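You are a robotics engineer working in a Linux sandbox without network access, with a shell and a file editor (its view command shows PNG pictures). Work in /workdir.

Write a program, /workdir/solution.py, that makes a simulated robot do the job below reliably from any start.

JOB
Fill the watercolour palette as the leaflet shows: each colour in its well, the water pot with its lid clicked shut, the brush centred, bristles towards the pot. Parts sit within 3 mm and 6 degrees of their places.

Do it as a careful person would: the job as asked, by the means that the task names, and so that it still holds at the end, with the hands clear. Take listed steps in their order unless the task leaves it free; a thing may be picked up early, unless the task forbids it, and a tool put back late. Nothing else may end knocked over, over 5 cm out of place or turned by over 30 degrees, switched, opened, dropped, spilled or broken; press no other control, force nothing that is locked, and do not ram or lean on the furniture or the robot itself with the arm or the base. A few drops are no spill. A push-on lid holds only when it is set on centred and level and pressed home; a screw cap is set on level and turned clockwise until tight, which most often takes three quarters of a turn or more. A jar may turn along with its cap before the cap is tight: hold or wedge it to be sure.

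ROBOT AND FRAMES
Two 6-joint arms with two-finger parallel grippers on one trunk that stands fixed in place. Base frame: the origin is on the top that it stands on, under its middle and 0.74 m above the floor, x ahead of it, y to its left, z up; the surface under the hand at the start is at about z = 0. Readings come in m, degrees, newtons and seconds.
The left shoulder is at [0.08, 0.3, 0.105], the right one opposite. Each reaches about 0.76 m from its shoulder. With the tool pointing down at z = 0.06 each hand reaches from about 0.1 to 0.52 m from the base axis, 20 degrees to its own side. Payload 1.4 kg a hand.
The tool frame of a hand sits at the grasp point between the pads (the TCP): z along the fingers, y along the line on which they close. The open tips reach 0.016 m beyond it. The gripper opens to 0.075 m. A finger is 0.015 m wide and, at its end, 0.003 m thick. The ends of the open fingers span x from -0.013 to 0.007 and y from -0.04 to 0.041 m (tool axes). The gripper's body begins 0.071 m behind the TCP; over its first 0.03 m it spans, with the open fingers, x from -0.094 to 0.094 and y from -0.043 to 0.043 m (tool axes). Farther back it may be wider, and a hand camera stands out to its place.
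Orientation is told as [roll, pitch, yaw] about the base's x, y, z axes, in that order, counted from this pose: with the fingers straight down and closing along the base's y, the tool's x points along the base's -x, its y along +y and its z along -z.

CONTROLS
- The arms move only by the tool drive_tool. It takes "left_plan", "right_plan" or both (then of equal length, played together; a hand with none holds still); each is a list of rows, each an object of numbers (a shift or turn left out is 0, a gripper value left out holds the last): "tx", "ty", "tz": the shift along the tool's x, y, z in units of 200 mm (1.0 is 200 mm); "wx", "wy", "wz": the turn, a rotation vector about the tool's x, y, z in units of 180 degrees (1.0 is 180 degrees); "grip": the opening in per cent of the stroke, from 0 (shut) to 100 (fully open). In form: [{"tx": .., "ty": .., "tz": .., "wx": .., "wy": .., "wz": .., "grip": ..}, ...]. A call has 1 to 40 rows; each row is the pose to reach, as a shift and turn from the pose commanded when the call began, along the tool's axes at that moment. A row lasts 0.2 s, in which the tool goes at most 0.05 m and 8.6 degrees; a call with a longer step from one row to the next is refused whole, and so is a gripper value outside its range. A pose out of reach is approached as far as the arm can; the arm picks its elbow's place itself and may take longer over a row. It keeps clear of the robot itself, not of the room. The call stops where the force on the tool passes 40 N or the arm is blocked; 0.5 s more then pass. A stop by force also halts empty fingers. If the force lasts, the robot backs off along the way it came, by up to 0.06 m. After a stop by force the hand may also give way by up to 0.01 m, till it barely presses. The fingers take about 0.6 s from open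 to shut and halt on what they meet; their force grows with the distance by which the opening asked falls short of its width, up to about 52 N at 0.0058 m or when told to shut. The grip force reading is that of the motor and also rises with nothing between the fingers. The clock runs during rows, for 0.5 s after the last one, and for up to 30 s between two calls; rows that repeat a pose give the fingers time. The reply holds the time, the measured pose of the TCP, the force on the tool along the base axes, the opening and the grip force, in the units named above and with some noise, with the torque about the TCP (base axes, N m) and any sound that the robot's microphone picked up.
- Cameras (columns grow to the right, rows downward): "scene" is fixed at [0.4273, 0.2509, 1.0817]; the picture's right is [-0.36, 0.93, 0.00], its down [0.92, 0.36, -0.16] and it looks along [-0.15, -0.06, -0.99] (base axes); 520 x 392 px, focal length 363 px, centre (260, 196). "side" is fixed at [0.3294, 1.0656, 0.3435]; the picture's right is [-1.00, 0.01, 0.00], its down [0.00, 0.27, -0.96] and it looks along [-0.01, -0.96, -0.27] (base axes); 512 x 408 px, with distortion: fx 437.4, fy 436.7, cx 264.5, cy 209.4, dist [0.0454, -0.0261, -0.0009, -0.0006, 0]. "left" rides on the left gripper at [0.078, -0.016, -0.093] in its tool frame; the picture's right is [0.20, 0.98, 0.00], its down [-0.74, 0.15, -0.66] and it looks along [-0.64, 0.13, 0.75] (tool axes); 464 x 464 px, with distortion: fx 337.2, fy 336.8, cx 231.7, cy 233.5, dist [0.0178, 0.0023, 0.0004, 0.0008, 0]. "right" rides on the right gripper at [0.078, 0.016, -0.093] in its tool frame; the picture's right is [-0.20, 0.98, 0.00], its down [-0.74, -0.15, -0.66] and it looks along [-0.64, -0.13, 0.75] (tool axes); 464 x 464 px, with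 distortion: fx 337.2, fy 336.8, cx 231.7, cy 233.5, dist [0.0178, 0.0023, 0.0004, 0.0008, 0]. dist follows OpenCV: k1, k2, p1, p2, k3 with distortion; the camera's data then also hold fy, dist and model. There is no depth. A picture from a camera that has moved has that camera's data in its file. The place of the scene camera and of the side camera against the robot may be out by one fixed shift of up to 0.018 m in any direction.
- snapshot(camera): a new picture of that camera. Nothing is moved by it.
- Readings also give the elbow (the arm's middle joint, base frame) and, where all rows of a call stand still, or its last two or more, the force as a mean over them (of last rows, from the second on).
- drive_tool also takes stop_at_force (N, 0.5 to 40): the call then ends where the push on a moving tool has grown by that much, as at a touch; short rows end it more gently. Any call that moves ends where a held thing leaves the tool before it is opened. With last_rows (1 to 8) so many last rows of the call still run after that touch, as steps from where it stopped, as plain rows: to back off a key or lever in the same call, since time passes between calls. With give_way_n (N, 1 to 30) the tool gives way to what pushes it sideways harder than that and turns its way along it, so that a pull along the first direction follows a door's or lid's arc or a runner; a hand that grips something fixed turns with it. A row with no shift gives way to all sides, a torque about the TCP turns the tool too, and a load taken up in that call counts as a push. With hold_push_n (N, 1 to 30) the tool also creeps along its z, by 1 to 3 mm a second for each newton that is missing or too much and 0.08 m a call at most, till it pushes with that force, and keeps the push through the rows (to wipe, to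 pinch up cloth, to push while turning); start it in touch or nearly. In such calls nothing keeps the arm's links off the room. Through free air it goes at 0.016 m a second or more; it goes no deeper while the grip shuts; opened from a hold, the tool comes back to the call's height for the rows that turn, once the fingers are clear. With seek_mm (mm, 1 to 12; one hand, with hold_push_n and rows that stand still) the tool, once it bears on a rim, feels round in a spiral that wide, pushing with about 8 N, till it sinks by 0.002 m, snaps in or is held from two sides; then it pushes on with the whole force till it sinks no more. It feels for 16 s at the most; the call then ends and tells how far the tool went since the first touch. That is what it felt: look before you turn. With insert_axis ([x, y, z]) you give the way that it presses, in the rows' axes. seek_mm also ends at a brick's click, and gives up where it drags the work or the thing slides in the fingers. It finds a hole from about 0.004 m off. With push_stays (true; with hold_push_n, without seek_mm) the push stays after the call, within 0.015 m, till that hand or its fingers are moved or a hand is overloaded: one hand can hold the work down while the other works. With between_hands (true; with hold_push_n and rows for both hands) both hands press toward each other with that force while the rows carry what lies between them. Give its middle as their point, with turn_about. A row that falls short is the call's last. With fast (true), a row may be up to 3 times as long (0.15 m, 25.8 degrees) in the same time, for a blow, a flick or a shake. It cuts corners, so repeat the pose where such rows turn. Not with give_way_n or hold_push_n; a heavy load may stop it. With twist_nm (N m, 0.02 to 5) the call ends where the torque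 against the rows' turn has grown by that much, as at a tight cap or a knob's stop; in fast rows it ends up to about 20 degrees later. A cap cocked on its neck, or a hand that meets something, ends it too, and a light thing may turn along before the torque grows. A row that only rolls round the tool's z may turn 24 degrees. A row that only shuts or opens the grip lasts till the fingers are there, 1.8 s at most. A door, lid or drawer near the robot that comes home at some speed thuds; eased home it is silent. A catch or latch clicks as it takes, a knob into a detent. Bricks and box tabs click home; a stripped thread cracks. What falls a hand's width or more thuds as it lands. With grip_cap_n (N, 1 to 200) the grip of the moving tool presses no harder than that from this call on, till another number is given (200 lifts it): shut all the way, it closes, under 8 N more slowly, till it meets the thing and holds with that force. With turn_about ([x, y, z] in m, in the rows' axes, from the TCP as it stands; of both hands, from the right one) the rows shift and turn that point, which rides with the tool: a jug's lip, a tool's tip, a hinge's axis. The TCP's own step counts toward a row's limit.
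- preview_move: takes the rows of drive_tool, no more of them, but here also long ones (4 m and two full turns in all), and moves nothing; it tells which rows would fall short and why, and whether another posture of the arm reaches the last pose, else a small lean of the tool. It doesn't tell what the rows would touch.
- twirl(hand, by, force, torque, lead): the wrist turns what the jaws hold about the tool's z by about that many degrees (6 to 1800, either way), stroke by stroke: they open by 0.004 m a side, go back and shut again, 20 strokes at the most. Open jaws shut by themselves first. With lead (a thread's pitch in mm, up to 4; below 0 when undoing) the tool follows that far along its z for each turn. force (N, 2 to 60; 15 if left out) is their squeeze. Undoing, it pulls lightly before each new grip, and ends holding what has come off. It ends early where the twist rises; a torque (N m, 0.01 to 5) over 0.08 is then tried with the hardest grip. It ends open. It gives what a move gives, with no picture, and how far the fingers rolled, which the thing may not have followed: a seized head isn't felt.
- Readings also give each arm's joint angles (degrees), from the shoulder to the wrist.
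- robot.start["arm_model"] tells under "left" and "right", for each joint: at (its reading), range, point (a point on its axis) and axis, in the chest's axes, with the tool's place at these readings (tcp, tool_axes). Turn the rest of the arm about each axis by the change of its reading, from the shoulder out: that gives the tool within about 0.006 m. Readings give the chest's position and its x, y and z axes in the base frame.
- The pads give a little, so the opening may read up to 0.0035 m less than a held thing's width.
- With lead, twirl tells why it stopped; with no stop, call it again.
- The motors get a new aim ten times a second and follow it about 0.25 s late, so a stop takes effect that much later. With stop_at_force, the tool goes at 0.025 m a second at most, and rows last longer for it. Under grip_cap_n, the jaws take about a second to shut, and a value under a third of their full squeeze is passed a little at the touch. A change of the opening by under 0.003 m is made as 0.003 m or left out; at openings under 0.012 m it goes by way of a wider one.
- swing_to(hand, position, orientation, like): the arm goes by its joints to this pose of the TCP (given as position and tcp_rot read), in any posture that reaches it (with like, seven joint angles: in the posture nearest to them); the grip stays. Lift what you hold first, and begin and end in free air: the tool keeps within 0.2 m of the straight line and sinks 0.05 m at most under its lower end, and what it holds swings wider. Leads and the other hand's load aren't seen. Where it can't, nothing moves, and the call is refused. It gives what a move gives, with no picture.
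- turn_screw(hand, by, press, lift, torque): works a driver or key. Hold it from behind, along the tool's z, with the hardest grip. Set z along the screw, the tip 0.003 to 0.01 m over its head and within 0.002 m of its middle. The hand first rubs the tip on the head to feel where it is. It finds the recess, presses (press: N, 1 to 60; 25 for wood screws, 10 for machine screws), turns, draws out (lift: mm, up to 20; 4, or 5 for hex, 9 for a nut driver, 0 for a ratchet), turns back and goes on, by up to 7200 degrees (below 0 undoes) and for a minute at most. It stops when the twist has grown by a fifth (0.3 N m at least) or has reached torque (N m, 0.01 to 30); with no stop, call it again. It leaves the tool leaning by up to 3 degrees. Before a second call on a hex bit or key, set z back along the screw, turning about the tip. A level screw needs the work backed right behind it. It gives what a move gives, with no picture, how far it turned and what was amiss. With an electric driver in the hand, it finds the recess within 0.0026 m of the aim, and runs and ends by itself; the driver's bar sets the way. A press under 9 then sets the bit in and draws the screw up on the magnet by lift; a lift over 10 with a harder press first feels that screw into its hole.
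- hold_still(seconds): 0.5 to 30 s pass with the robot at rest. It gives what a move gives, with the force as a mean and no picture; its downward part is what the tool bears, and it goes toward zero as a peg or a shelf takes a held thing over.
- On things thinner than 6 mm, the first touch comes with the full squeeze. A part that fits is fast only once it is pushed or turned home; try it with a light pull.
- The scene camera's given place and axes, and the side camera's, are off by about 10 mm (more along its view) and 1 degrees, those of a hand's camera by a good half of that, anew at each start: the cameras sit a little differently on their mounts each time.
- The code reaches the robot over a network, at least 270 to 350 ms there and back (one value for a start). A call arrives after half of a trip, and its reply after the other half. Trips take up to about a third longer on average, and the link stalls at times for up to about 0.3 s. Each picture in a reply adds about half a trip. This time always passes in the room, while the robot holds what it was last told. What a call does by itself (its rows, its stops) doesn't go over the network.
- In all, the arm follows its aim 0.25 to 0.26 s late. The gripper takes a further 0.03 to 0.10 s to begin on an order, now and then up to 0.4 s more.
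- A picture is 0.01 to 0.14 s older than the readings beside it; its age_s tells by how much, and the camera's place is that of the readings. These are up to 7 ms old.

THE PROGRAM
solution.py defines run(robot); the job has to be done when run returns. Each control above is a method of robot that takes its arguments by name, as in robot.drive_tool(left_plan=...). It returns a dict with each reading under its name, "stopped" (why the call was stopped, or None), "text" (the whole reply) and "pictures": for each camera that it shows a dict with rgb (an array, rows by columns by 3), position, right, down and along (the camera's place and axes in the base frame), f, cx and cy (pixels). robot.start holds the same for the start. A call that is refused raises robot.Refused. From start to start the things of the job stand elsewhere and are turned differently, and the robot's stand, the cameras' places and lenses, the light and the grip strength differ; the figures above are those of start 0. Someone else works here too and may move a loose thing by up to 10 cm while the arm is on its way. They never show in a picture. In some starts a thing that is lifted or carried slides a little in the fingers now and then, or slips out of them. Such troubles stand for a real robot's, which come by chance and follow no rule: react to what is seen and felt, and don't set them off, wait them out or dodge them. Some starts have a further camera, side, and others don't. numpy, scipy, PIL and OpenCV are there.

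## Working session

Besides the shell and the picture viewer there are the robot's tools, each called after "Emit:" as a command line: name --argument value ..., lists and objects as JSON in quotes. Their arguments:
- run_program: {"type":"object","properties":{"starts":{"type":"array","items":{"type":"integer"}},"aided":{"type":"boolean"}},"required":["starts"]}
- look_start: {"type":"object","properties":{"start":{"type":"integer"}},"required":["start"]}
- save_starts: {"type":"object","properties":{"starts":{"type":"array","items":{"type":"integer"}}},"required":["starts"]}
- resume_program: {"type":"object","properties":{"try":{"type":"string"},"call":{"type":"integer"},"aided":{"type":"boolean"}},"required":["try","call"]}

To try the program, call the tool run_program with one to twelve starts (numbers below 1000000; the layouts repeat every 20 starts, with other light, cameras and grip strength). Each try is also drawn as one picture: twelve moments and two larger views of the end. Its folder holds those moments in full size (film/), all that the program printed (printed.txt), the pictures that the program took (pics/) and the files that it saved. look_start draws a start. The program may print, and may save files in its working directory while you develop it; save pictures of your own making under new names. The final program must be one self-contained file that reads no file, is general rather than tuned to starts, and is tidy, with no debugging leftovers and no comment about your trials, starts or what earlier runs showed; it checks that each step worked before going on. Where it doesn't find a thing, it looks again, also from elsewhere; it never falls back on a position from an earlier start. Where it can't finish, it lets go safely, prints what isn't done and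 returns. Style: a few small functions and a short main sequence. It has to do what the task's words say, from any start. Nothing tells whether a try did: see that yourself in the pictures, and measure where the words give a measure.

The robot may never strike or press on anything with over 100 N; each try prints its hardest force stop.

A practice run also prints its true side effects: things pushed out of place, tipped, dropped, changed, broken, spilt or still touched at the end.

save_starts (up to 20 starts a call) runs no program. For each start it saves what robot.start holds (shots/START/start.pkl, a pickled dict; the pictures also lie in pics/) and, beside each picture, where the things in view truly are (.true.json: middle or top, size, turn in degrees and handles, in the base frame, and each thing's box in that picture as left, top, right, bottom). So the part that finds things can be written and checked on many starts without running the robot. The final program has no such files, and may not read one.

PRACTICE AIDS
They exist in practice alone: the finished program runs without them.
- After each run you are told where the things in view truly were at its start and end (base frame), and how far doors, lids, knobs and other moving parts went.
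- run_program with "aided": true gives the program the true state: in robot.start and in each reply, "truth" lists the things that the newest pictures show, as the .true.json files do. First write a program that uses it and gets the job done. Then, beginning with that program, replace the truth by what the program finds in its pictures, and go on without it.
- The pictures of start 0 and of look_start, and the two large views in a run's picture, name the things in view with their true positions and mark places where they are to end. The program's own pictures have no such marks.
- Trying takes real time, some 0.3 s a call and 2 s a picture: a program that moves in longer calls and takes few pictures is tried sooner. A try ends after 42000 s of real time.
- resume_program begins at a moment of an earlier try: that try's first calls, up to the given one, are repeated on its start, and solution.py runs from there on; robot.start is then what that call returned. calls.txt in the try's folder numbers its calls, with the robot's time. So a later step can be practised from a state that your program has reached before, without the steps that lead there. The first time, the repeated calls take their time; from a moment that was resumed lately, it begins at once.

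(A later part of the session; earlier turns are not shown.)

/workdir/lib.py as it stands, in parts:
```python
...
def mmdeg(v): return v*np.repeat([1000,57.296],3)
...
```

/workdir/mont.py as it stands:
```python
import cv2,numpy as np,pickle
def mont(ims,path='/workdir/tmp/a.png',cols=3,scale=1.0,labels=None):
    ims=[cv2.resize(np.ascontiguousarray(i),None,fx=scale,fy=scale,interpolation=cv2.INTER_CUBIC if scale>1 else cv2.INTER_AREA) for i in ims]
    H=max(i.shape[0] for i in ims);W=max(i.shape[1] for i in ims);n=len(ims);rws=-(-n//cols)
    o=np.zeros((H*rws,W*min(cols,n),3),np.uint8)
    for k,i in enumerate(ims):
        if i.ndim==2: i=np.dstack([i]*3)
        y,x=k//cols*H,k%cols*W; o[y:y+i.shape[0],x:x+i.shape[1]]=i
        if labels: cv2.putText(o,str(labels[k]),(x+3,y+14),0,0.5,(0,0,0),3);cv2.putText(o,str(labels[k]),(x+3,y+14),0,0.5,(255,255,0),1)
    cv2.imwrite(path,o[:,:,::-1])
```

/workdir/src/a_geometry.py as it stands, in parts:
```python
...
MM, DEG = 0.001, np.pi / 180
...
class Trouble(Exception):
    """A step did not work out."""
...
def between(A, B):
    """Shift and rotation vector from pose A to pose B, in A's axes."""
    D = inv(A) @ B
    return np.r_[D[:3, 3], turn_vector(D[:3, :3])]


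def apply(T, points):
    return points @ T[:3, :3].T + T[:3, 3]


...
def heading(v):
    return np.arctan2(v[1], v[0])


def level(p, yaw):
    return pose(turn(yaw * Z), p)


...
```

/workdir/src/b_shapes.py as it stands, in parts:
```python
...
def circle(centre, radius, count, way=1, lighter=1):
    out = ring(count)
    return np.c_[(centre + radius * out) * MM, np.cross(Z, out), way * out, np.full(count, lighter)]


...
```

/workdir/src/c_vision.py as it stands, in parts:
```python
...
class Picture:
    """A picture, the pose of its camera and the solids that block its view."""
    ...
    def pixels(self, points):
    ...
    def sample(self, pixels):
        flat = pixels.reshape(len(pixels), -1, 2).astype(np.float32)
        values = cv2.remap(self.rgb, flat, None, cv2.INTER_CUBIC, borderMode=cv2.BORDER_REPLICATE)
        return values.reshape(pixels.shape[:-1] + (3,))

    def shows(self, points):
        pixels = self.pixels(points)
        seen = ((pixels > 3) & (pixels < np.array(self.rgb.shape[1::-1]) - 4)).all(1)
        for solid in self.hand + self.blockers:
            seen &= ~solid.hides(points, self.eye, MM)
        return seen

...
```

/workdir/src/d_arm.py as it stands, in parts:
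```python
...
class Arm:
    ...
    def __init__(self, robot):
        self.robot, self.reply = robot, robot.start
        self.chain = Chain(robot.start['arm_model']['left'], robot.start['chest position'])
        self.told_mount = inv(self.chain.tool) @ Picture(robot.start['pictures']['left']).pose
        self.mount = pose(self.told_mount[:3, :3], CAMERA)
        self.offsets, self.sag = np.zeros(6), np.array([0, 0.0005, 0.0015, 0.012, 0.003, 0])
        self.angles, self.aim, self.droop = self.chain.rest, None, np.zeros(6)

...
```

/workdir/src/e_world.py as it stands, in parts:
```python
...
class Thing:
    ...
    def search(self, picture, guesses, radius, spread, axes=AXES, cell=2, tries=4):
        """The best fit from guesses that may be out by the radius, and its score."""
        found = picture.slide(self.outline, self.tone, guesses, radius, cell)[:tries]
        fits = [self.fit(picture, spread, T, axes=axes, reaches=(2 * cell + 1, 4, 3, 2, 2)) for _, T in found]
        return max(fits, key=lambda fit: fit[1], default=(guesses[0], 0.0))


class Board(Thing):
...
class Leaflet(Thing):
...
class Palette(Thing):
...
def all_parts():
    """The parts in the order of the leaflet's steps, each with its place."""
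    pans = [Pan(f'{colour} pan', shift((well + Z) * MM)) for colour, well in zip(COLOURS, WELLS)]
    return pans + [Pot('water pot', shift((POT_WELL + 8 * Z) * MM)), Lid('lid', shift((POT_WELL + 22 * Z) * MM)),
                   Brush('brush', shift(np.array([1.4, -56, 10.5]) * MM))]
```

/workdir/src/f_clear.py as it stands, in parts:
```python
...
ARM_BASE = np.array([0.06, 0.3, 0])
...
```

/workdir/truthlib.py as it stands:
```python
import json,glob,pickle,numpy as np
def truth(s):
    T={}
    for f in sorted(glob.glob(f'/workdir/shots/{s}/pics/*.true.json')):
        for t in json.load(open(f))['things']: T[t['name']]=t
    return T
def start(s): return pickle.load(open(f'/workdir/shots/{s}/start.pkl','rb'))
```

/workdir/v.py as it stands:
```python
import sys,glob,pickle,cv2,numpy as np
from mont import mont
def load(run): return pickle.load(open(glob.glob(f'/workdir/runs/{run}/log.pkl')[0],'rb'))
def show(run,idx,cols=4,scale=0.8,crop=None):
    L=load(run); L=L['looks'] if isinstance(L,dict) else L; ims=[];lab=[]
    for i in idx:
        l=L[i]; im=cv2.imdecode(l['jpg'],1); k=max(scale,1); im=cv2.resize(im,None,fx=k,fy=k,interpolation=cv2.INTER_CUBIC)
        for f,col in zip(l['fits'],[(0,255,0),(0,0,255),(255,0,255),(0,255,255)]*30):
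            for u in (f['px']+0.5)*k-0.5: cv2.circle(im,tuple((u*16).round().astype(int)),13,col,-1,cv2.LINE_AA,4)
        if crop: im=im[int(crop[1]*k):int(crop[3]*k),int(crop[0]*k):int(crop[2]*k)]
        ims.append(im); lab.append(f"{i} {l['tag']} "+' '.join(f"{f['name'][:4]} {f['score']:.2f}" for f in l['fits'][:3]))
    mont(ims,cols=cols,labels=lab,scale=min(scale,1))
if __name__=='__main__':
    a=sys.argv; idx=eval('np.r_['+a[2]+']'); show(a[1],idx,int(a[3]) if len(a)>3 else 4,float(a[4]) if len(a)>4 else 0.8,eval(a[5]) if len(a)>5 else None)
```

```bash
cd /workdir; cat runs/010_start12/printed.txt | cut -c1-230 | head -42
```

```text
offsets [ 0.  -0.5  0.6  0.7  2.3  0.9] err 0.0005166237069075118
water pot
   #7 find water pot 0.76 [-2.5  1.4  0.7  0.4 -0.5 -1. ]  
  options 322 cost 0.06966169188564658 cpu 3.2
   #8 take water pot 0.70 [-0.8  0.3  0.5 -0.3 -0.1 -3.6]  
   #9 take water pot 0.67 [ 1.2  0.4  0.7  0.8 -0.3 -0.3]  
   #10 take water pot 0.71 [-0.1 -0.6 -0.5 -0.2  0.  -4. ]  
   #11 take water pot 0.70 [-0.7  0.5  0.3 -0.  -0.1 -5.2]  
   #12 check_held water pot 0.68 [-0.4  0.5  0.2  0.1 -0.3  0. ]  
  opening 0.0428 13.0
   #13 check_held water pot 0.72 [-0.4  0.1 -0.3 -0.1  0.5 -0.1]  
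   #13 check_palette palette 0.88 [ 0.3  0.9  1.   0.  -0.3 -0.1]  
   #14 check_held water pot 0.70 [-0.1  0.1 -0.2  0.   0.1 -0.1] in palette [ 0.3 -1.5 14.5]
   #14 check_palette palette 0.88 [ 0.2 -1.  -0.  -0.1  0.1  0. ]  
   #15 check_held water pot 0.67 [-0.1  0.  -0.   0.   0.2 -0. ] in palette [-0.3 -1.5 16.1]
   #15 check_palette palette 0.86 [-0.1  0.3 -0.1  0.1 -0.1  0.1]  
   #16 do water pot 0.82 [ 0.3 -1.4 -0.4 -0.4  0.1  0.6] in palette [-0.4 -0.5 -0.8]
  TRUE (array([ 0.4, -0.9, -0. ]), 0, 9.0) 87.4
lid
   #17 find lid 0.66 [-3.  -0.4  4.5 -0.9 -1.3  3.8]  
  options 286 cost 0.519163465154483 cpu 3.1
   #18 take lid 0.73 [-0.2  1.2 -0.7  0.3  0.5  0.6]  
   #19 take lid 0.77 [-0.6 -0.6  0.6  0.2  0.6 -4.6]  
   #20 take lid 0.76 [-0.6 -1.  -0.1  0.1 -0.2 -4.4]  
   #21 take lid 0.75 [ 0.6  1.1 -0.1  0.2  0.1 -0.5]  
   #22 check_held lid 0.76 [-0.2  1.4  0.  -0.1 -0.1 -0.1]  
  opening 0.0492 13.4
   #23 check_held lid 0.68 [ 0.1 -0.  -0.1  0.4  0.1 -0. ]  
   #23 check_palette palette 0.88 [-0.6 -0.1 -0.2  0.1  0.   0.1]  
   #24 check_held lid 0.66 [-0.1  0.2 -0.4  0.1  0.2 -0.1] in palette [ 0.4 -4.9 17.4]
   #24 check_palette palette 0.87 [ 0.7 -0.2 -0.2  0.   0.  -0.1]  
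   #25 do lid 0.67 [-0.1 -0.1 -0.2 -1.6  0.6  1.4] in palette [0.  1.3 1.6]
  TRUE (array([0.4, 0.5, 2. ]), 0, 35.0) 135.9
{'name': 'teal pot lid', 'centre': [0.324, 0.083, 0.053], 'size': [0.05, 0.05, 0.012], 'yaw': -100.0, 'tilt': 0, 'foot_top_z': [0.047, 0.059]} {'name': 'steel water pot', 'centre': [0.324, 0.083, 0.037], 'size': [0.044, 0.044, 0.0
   #26 run lid 0.70 [ 0.3 -0.4 -0.4  0.4 -0.5 -5. ] in palette [0.4 1.1 1.2]
0 [ 0.2 -0.  -1.6] [-0.5, 0.2, 0.1] [-0.   0.2  0.1 -0.2 -0.   0.1] ['left_mean force', 'right_mean force'] []
4 [1.5 0.5 0.9] [0.1, -0.8, 2.4] [ 0.   0.5  0.5 -0.2  0.   0.1] ['left_mean force', 'right_mean force'] []
8 [ 2.2 -0.   1.4] [-0.8, 0.3, 5.0] [-0.   1.2  0.8 -0.1  0.   0. ] ['left_mean force', 'right_mean force'] []
12 [2.4 0.  2.2] [-0.9, 0.8, 6.8] [-0.   1.8  1.3 -0.1  0.1  0.1] ['left_mean force', 'right_mean force'] []
16 [3.  0.1 2.7] [1.6, -0.6, 10.2] [-0.   2.4  1.7 -0.   0.1  0. ] ['left_mean force', 'right_mean force'] []
20 [ 3.3 -0.1  3.2] [0.9, -0.4, 12.7] [-0.1  3.   2.3 -0.1  0.1  0. ] ['left_mean force', 'right_mean force'] []
   SOUND ['heard: snap']
```

```bash
cd /workdir; cat > t9.py <<'E'
from lib import *
im=np.full((900,1100,3),255,np.uint8); f=lambda p:(int((p[1]+0.35)*1000),int((p[0]+0.08)*1000))
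for v in np.arange(-0.3,0.81,0.1):
    cv2.line(im,f((v,-1)),f((v,1)),(220,220,220)); cv2.line(im,f((-1,v)),f((1,v)),(220,220,220)); cv2.putText(im,f'{v:.1f}',f((v,-0.34)),0,0.4,(0,0,0)); cv2.putText(im,f'{v:.1f}',f((-0.06,v)),0,0.4,(0,0,0))
for s in range(20):
    tr=truth(s)
    for n,t in tr.items():
        T=level(t['centre'],t['yaw']*DEG)
        if n.endswith('pan'): cv2.circle(im,f(t['centre']),3,(200,0,0) if t['tilt']>3 else (0,0,200),-1)
        elif 'lid' in n: cv2.circle(im,f(t['centre']),6,(0,160,160),2)
        elif 'pot' in n: cv2.circle(im,f(t['centre']),6,(90,90,90),2)
        else:
            w=np.array(t['size'][:2])/2; P=apply(T,np.array([[w[0],w[1],0],[-w[0],w[1],0],[-w[0],-w[1],0],[w[0],-w[1],0]])); cv2.polylines(im,[np.array([f(p) for p in P])],True,(200,150,0) if 'beech' in n else (0,180,0) if 'leaf' in n else (150,150,150))
for r in (0.45,0.6): cv2.circle(im,f(ARM_BASE),int(r*1000),(255,0,255))
cv2.circle(im,f((0,0)),58,(0,0,0)); cv2.circle(im,f(ARM_BASE),52,(0,0,0))
mont([im],cols=1,scale=0.85)
mont([start(s)['pictures']['scene']['rgb'] for s in (1,2,3,5,7,9,14,15,17)],'tmp/b.png',cols=3,labels=(1,2,3,5,7,9,14,15,17))
E
python3 t9.py
```

```text
(no output)
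```

View /workdir/tmp/a.png

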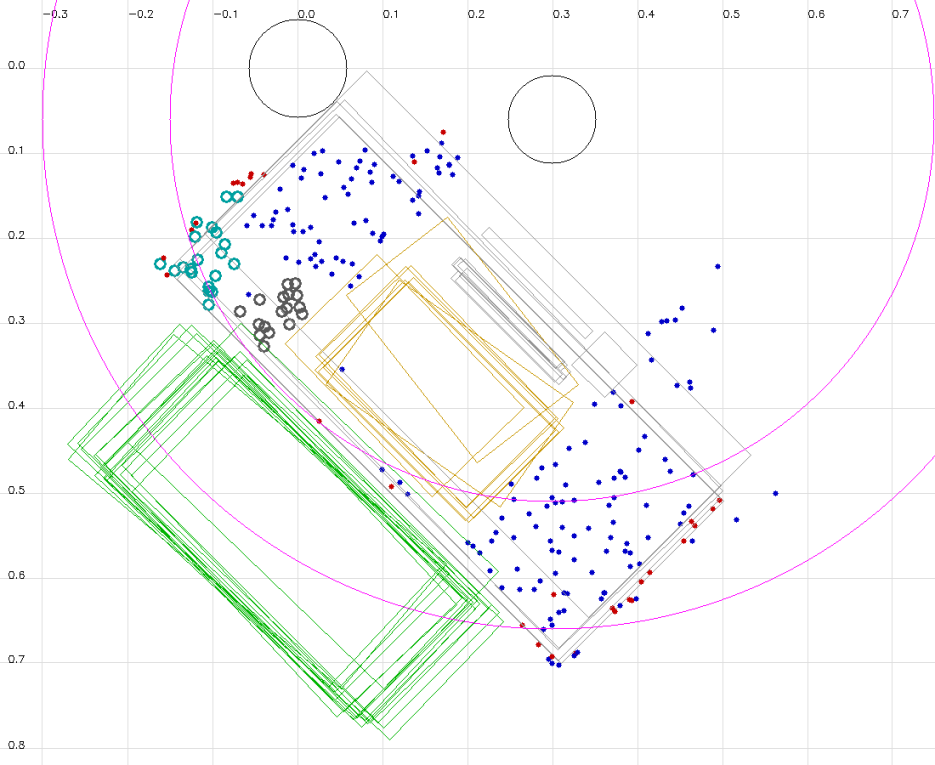

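View /workdir/tmp/b.png

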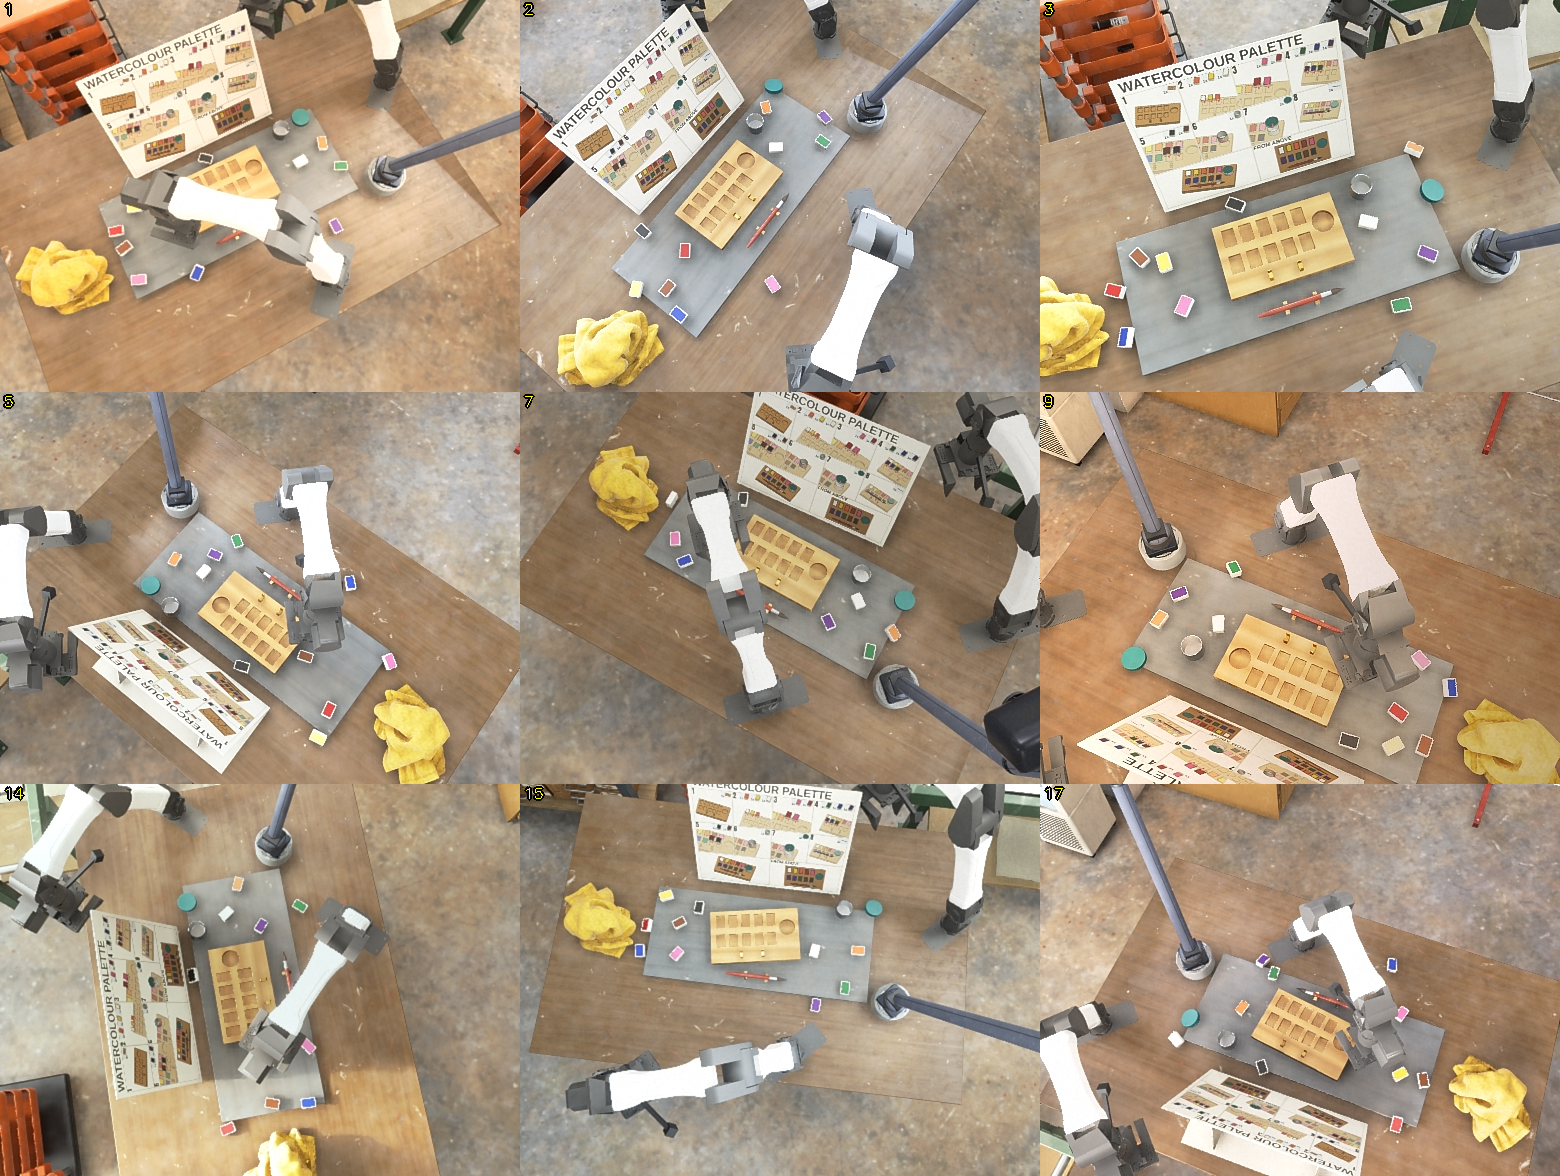

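```bash
cd /workdir; cat > src/i_survey.py <<'E'


# ---------------------------------------------------------------- finding the things

PLAN = np.dstack(np.meshgrid(np.arange(0, 0.9, 0.002), np.arange(-0.35, 0.7, 0.002), [0.02], indexing='ij'))


def headings(p, step, turns=360):
    return [level(p, yaw * DEG) for yaw in range(0, turns, step)]


def levelled(T, height):
    return level(np.r_[T[:2, 3], height], heading(T[:, 0]))


def find_large(thing, scene, middle, height, spread, turns=360):
    """The pose of the palette, the board or the leaflet in the scene picture."""
    T, score = thing.search(scene, headings(np.r_[middle[:2], height], 3, turns), 0.22, spread, cell=2, tries=12)
    if score < 0.3:
        raise Trouble(f'the {thing.name} is not in sight')
    return T


def blobs(picture):
    """Small things that stand out from their surroundings as seen from above, the plainest first."""
    plan = np.clip(picture.sample(picture.pixels(PLAN)), 0, 255).astype(np.uint8)
    contrast = cv2.GaussianBlur(norm(plan - cv2.medianBlur(plan, 45).astype(np.float32), axis=2), (0, 0), 4)
    peaks = (contrast == cv2.dilate(contrast, np.ones((13, 13)))) & (contrast > 12)
    points = PLAN[peaks][np.argsort(-contrast[peaks])]
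    return points[picture.shows(points) & (norm(points - ARM_BASE, axis=1) < 0.72)]


def heaps(picture):
    """Solids for the large, strongly coloured things that lie about, such as a rag."""
    plan = picture.sample(picture.pixels(PLAN))
    coloured = (np.minimum(plan[..., 0], plan[..., 1]) - plan[..., 2] > 60).astype(np.uint8)
    count, labels = cv2.connectedComponents(cv2.morphologyEx(coloured, cv2.MORPH_OPEN, np.ones((15, 15))))
    patches = [PLAN[labels == label] * [1, 1, 0] for label in range(1, count)]
    return [np.vstack([points, 0.6 * points + 0.4 * points.mean(0) + 0.05 * Z]) for points in patches if len(points) > 1500]
E
cat > t10.py <<'E'
from lib import *
ims=[];lab=[]
for s in range(20):
    tr=truth(s); t0=time.time(); sc=Picture(start(s)['pictures']['scene']); pal=Palette(all_parts()); t=tr['beech palette']; PT=level(np.r_[t['centre'][:2],0.029],t['yaw']*DEG)
    T,score=pal.search(sc,headings([0.37,0.17,0.029],3),0.22,(30,30,25,1,1,2),cell=2,tries=12); e=mmdeg(between(PT,T))
    sc.pose=PT@inv(T)@sc.pose
    B,bs=Board('b').search(sc,headings([0.37,0.17,0.009],3,180),0.22,(20,20,3,.3,.3,2),cell=2,tries=12)
    Lf,ls=Leaflet('b').search(sc,headings([0.5,0.0,0.0],3),0.22,(20,20,3,.3,.3,2),cell=2,tries=12); t=tr['watercolour palette leaflet']
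    print(s,round(score,2),e.round(0),'board',round(bs,2),B[:3,3].round(3)*1000,round(np.degrees(heading(B[:,0])),1),'leaf',round(ls,2),mmdeg(between(level(np.r_[t['centre'][:2],0],t['yaw']*DEG),Lf)).round(0)[[0,1,5]],round(time.time()-t0,1))
E
python3 t10.py
```

```text
0 0.74 [-3. 11. -6. -0. -0.  0.] board 0.76 [361. 177.   6.] 45.1 leaf 0.89 [-0. -1. -0.] 0.6
1 0.49 [-2. 33. 15.  1.  1. -0.] board 0.64 [379. 178.   3.] 45.0 leaf 0.92 [-1. -0.  0.] 0.6
2 0.87 [-6. -5. -8. -0.  0.  1.] board 0.82 [374. 184.   4.] 45.1 leaf 0.9 [ 1. -1. -0.] 0.6
3 0.88 [  2. -30.  16.  -0.  -0.   1.] board 0.83 [361. 176.   5.] 45.0 leaf 0.93 [ 0. -0. -0.] 0.7
4 0.85 [ 2.  5. 26. -0. -0.  1.] board 0.73 [360. 176.   4.] 45.4 leaf 0.94 [-2. -1.  0.] 0.6
5 0.83 [-19.  -2.  27.  -0.   1.  -1.] board 0.75 [360. 177.   5.] 45.0 leaf 0.84 [ 1. -1. -0.] 0.6
6 0.86 [  0. -16.  10.   0.  -0.   1.] board 0.83 [361. 176.   4.] 45.1 leaf 0.94 [-1. -1. -0.] 0.6
7 0.76 [-0.  1. 35.  0. -0. -0.] board 0.68 [363. 179.   2.] 44.0 leaf 0.92 [-1. -2.  1.] 0.6
8 0.81 [13. 18. 15. -0.  0. -1.] board 0.83 [360. 176.   4.] 45.0 leaf 0.91 [-1. -1.  0.] 0.6
9 0.83 [-13.  17. -11.   0.   0.   1.] board 0.74 [360. 177.   5.] 45.0 leaf 0.9 [ 9. -4. -0.] 0.6
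10 0.82 [-6. -0. -7. -0.  0. -0.] board 0.8 [361. 177.   4.] 45.0 leaf 0.92 [-0. -1. -0.] 0.6
11 0.82 [ 7. 13. -2. -0. -0. -0.] board 0.73 [362. 177.   4.] 45.0 leaf 0.93 [-0. -1.  0.] 0.6
12 0.76 [-2. 10. 17. -0.  0.  1.] board 0.69 [360. 177.   6.] 45.0 leaf 0.76 [11. -2. -0.] 0.6
13 0.81 [  4.  10. -15.   0.   0.  -0.] board 0.74 [360. 177.   4.] 45.0 leaf 0.81 [4. 0. 0.] 0.6Traceback (most recent call last):
  File "/workdir/t10.py", line 8, in <module>
    Lf,ls=Leaflet('b').search(sc,headings([0.5,0.0,0.0],3),0.22,(20,20,3,.3,.3,2),cell=2,tries=12); t=tr['watercolour palette leaflet']
                                                                                                      ~~^^^^^^^^^^^^^^^^^^^^^^^^^^^^^^^
KeyError: 'watercolour palette leaflet'
```

```bash
cd /workdir && ls && ls src && wc -l src/*.py && cat build.sh && cat src/a_geometry.py src/b_shapes.py
```

```text
an1.py
an2.py
an3.py
an4.py
an5.py
an6.py
build.sh
cam.py
dev.py
edgefit.py
kin.py
lib.py
mont.py
old
pics
runs
shots
solution.py
src
start0
t1.py
t10.py
t2.py
t3.py
t4.py
t5.py
t6.py
t7.py
t8.py
t9.py
tmp
truthlib.py
v.py
x1.py
x2.py
x3.py
x4.py
x5.py
x6.py
x_common.py
xs.py
a_geometry.py
b_shapes.py
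c_vision.py
d_arm.py
e_world.py
f_clear.py
g_calibrate.py
h_bench.py
i_survey.py
j_handle.py
  114 src/a_geometry.py
   85 src/b_shapes.py
  115 src/c_vision.py
  174 src/d_arm.py
  145 src/e_world.py
   85 src/f_clear.py
   29 src/g_calibrate.py
   68 src/h_bench.py
   39 src/i_survey.py
  104 src/j_handle.py
  958 total
#!/bin/bash
cd /workdir; cat src/[a-y]_*.py "$@" > solution.py; python3 -c "import ast;ast.parse(open('/workdir/solution.py').read())"
import functools
import itertools

import cv2
import numpy as np
from numpy.lib.stride_tricks import sliding_window_view
from numpy.linalg import inv, norm
from scipy.optimize import least_squares, linear_sum_assignment
from scipy.spatial import ConvexHull
from scipy.spatial.transform import Rotation

MM, DEG = 0.001, np.pi / 180
X, Y, Z = AXES = np.eye(3)
DOWN = np.diag([-1.0, 1.0, -1.0])


class Trouble(Exception):
    """A step did not work out."""


# ---------------------------------------------------------------- geometry

def turn(vector):
    return cv2.Rodrigues(np.array(vector, float))[0]


def turn_vector(R):
    return Rotation.from_matrix(R).as_rotvec()


def pose(R=np.eye(3), p=(0, 0, 0)):
    T = np.eye(4)
    T[:3, :3], T[:3, 3] = R, p
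    return T


def shift(p):
    return pose(p=p)


def nudge(step):
    """The pose of a shift and a rotation vector."""
    return pose(turn(step[3:]), step[:3])


def about(point, vector):
    """The motion that turns about a point."""
    R = turn(vector)
    return pose(R, point - R @ point)


def between(A, B):
    """Shift and rotation vector from pose A to pose B, in A's axes."""
    D = inv(A) @ B
    return np.r_[D[:3, 3], turn_vector(D[:3, :3])]


def apply(T, points):
    return points @ T[:3, :3].T + T[:3, 3]


def unit(v):
    return v / (norm(v, axis=-1, keepdims=True) + 1e-12)


def angle(a, b, axis):
    """The angle from a to b about the axis."""
    return np.arctan2(np.cross(a, b) @ axis, a @ b - (a @ axis) * (b @ axis))


def heading(v):
    return np.arctan2(v[1], v[0])


def level(p, yaw):
    return pose(turn(yaw * Z), p)


def grid(*axes):
    return np.array(list(itertools.product(*axes)), float)


def box(size, centre=(0, 0, 0)):
    return (grid(*[(-0.5, 0.5)] * 3) * size + centre) * MM


def ring(count):
    a = np.arange(count) * 2 * np.pi / count
    return np.c_[np.cos(a), np.sin(a), 0 * a]


def drum(radius, low, high):
    return np.vstack([ring(16) * radius + z * Z for z in (low, high)]) * MM


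class Solid:
    """The convex hull of some points."""

    def __init__(self, points):
        self.planes = np.unique(ConvexHull(points).equations.round(6), axis=0)
        self.centre = points.mean(0)
        self.radius = norm(points - self.centre, axis=1).max()

    def distance(self, points):
        return (points @ self.planes[:, :3].T + self.planes[:, 3]).max(-1)

    def hides(self, points, eye, margin):
        """Which of the points lie behind the solid, grown by the margin."""
        rays = points - eye
        rate = rays @ self.planes[:, :3].T
        reach = (margin - self.planes[:, :3] @ eye - self.planes[:, 3]) / np.where(rate == 0, 1e-12, rate)
        enter = np.where(rate < 0, reach, 0).max(1)
        leave = np.where(rate >= 0, reach, np.inf).min(1)
        return enter < np.minimum(leave, 1 - 4 * MM / norm(rays, axis=1))


# ---------------------------------------------------------------- shapes (sizes in mm)
# An outline has a row for each sample of an edge: its place, its direction, the way across
# it, and 1 where the picture gets lighter that way or 0 where it may change either way.

def edge(a, b, across, count, lighter=1, trim=0.12):
    a, b = np.array(a) * MM, np.array(b) * MM
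    along = np.linspace(trim, 1 - trim, count)[:, None]
    return np.c_[a + along * (b - a), np.tile(np.r_[unit(b - a), across, lighter], (count, 1))]


def frame(centre, width, length, counts, way=1, lighter=1, trim=0.12):
    """A level rectangle, crossed outwards (way 1) or inwards (-1)."""
    c, u, v = np.array(centre), X * width / 2, Y * length / 2
    return np.vstack([part for s in (-1, 1) for part in (
        edge(c + s * v - u, c + s * v + u, s * way * Y, counts[0], lighter, trim),
        edge(c + s * u - v, c + s * u + v, s * way * X, counts[1], lighter, trim))])


def circle(centre, radius, count, way=1, lighter=1):
    out = ring(count)
    return np.c_[(centre + radius * out) * MM, np.cross(Z, out), way * out, np.full(count, lighter)]


def limb(a, b, radii, eye, count, lighter=1):
    """The two sides of a cone from a to b as seen from the eye, crossed inwards."""
    a, b = np.array(a, float), np.array(b, float)
    side = unit(np.cross(b - a, eye / MM - a))
    return [edge(a + s * radii[0] * side, b + s * radii[1] * side, -s * side, count, lighter) for s in (-1, 1)]


def band(x, radius, eye, across, lighter):
    """The visible part of a ring round the x axis."""
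    facing = unit(eye * [0, 1, 1])
    out = np.array([turn(a * X) @ facing for a in np.linspace(-0.8, 0.8, 5)])
    return np.c_[(x * X + radius * out) * MM, np.cross(X, out), np.tile(np.r_[across, lighter], (5, 1))]


COLOURS = ['white', 'yellow', 'orange', 'red', 'pink', 'purple', 'blue', 'green', 'brown', 'black']
BOARD_TOP, PALETTE_TOP = 9 * MM, 29 * MM
WELLS = [np.array([-96.5 + 36 * column, y, 0]) for y in (45, -11) for column in range(5)]
POT_WELL = np.array([92.2, 20, 0])
PAN_SIZE = np.array([24, 36, 14])


def tub_outline(eye):
    """The edges of a pan that stand against the background."""
    eye, half, parts = eye / MM, PAN_SIZE / 2 - [0.1, 0.1, 0.3], []
    for i, j, k in ((0, 1, 2), (0, 2, 1), (1, 2, 0)):
        for si, sj in itertools.product((-1, 1), repeat=2):
            if (si * eye[i] > half[i]) != (sj * eye[j] > half[j]):
                corner, along = half * (si * AXES[i] + sj * AXES[j]), half * AXES[k]
                side = unit(np.cross(along, eye - corner))
                parts.append(edge(corner - along, corner + along, -side * np.sign(side @ corner), (7, 10, 4)[k]))
    return np.vstack(parts)


def drum_outline(eye, radius, half, lighter):
    """The end that faces the eye, the visible arc of the other end, and the sides."""
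    up = 1 if eye[2] > 0 else -1
    far = circle(-up * half * Z, radius, 36, -1, 0)
    far = far[np.sum((eye - far[:, :3]) * far[:, 6:9], 1) < -0.2 * norm(eye)]
    return [circle(up * half * Z, radius, 36, -1, lighter), far] + limb(-half * Z, half * Z, (radius,) * 2, eye, 3, 0)


def finger_outline(opening):
    parts = []
    for side in (-1, 1):
        inner, outer, heel, root, knee, hip = (FINGER + Y * opening / MM / 2) * [1, side, 1]
        parts += [edge(heel, root, -side * Y, 14), edge(inner, heel, -side * Y, 4, trim=0.2),
                  edge(outer, knee, side * Y, 8), edge(knee, hip, side * Y, 8), edge(inner, outer, Z, 2, trim=0.4)]
    return np.vstack(parts)


FINGER = np.array([[5.6, 0.9, 16.7], [7.1, 3.2, 15.7], [-7, 0.3, 14.2], [-52.2, 3.1, -36.5], [6.9, 8.3, -11.8], [7, 21.6, -43.7]])
FINGER_PIECES = (
    [(x, y, z) for z, xs, ys in ((16, (7, -6), (0, 3)), (-12, (7, -31), (0, 8.5))) for x in xs for y in ys],
    [(x, y, z) for z, xs, ys in ((-12, (7, -31), (0, 8.5)), (-68, (9, -88), (0, 32))) for x in xs for y in ys])


def hand_hulls(opening):
    """Corners of the fingers and of the gripper's rail, in the tool's frame."""
    return [(np.array(piece) * MM + Y * opening / 2) * [1, side, 1] for piece in FINGER_PIECES for side in (-1, 1)] + [
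        box((108, 100 + opening / MM / 2, 26), (-42, 0, -78))]
```

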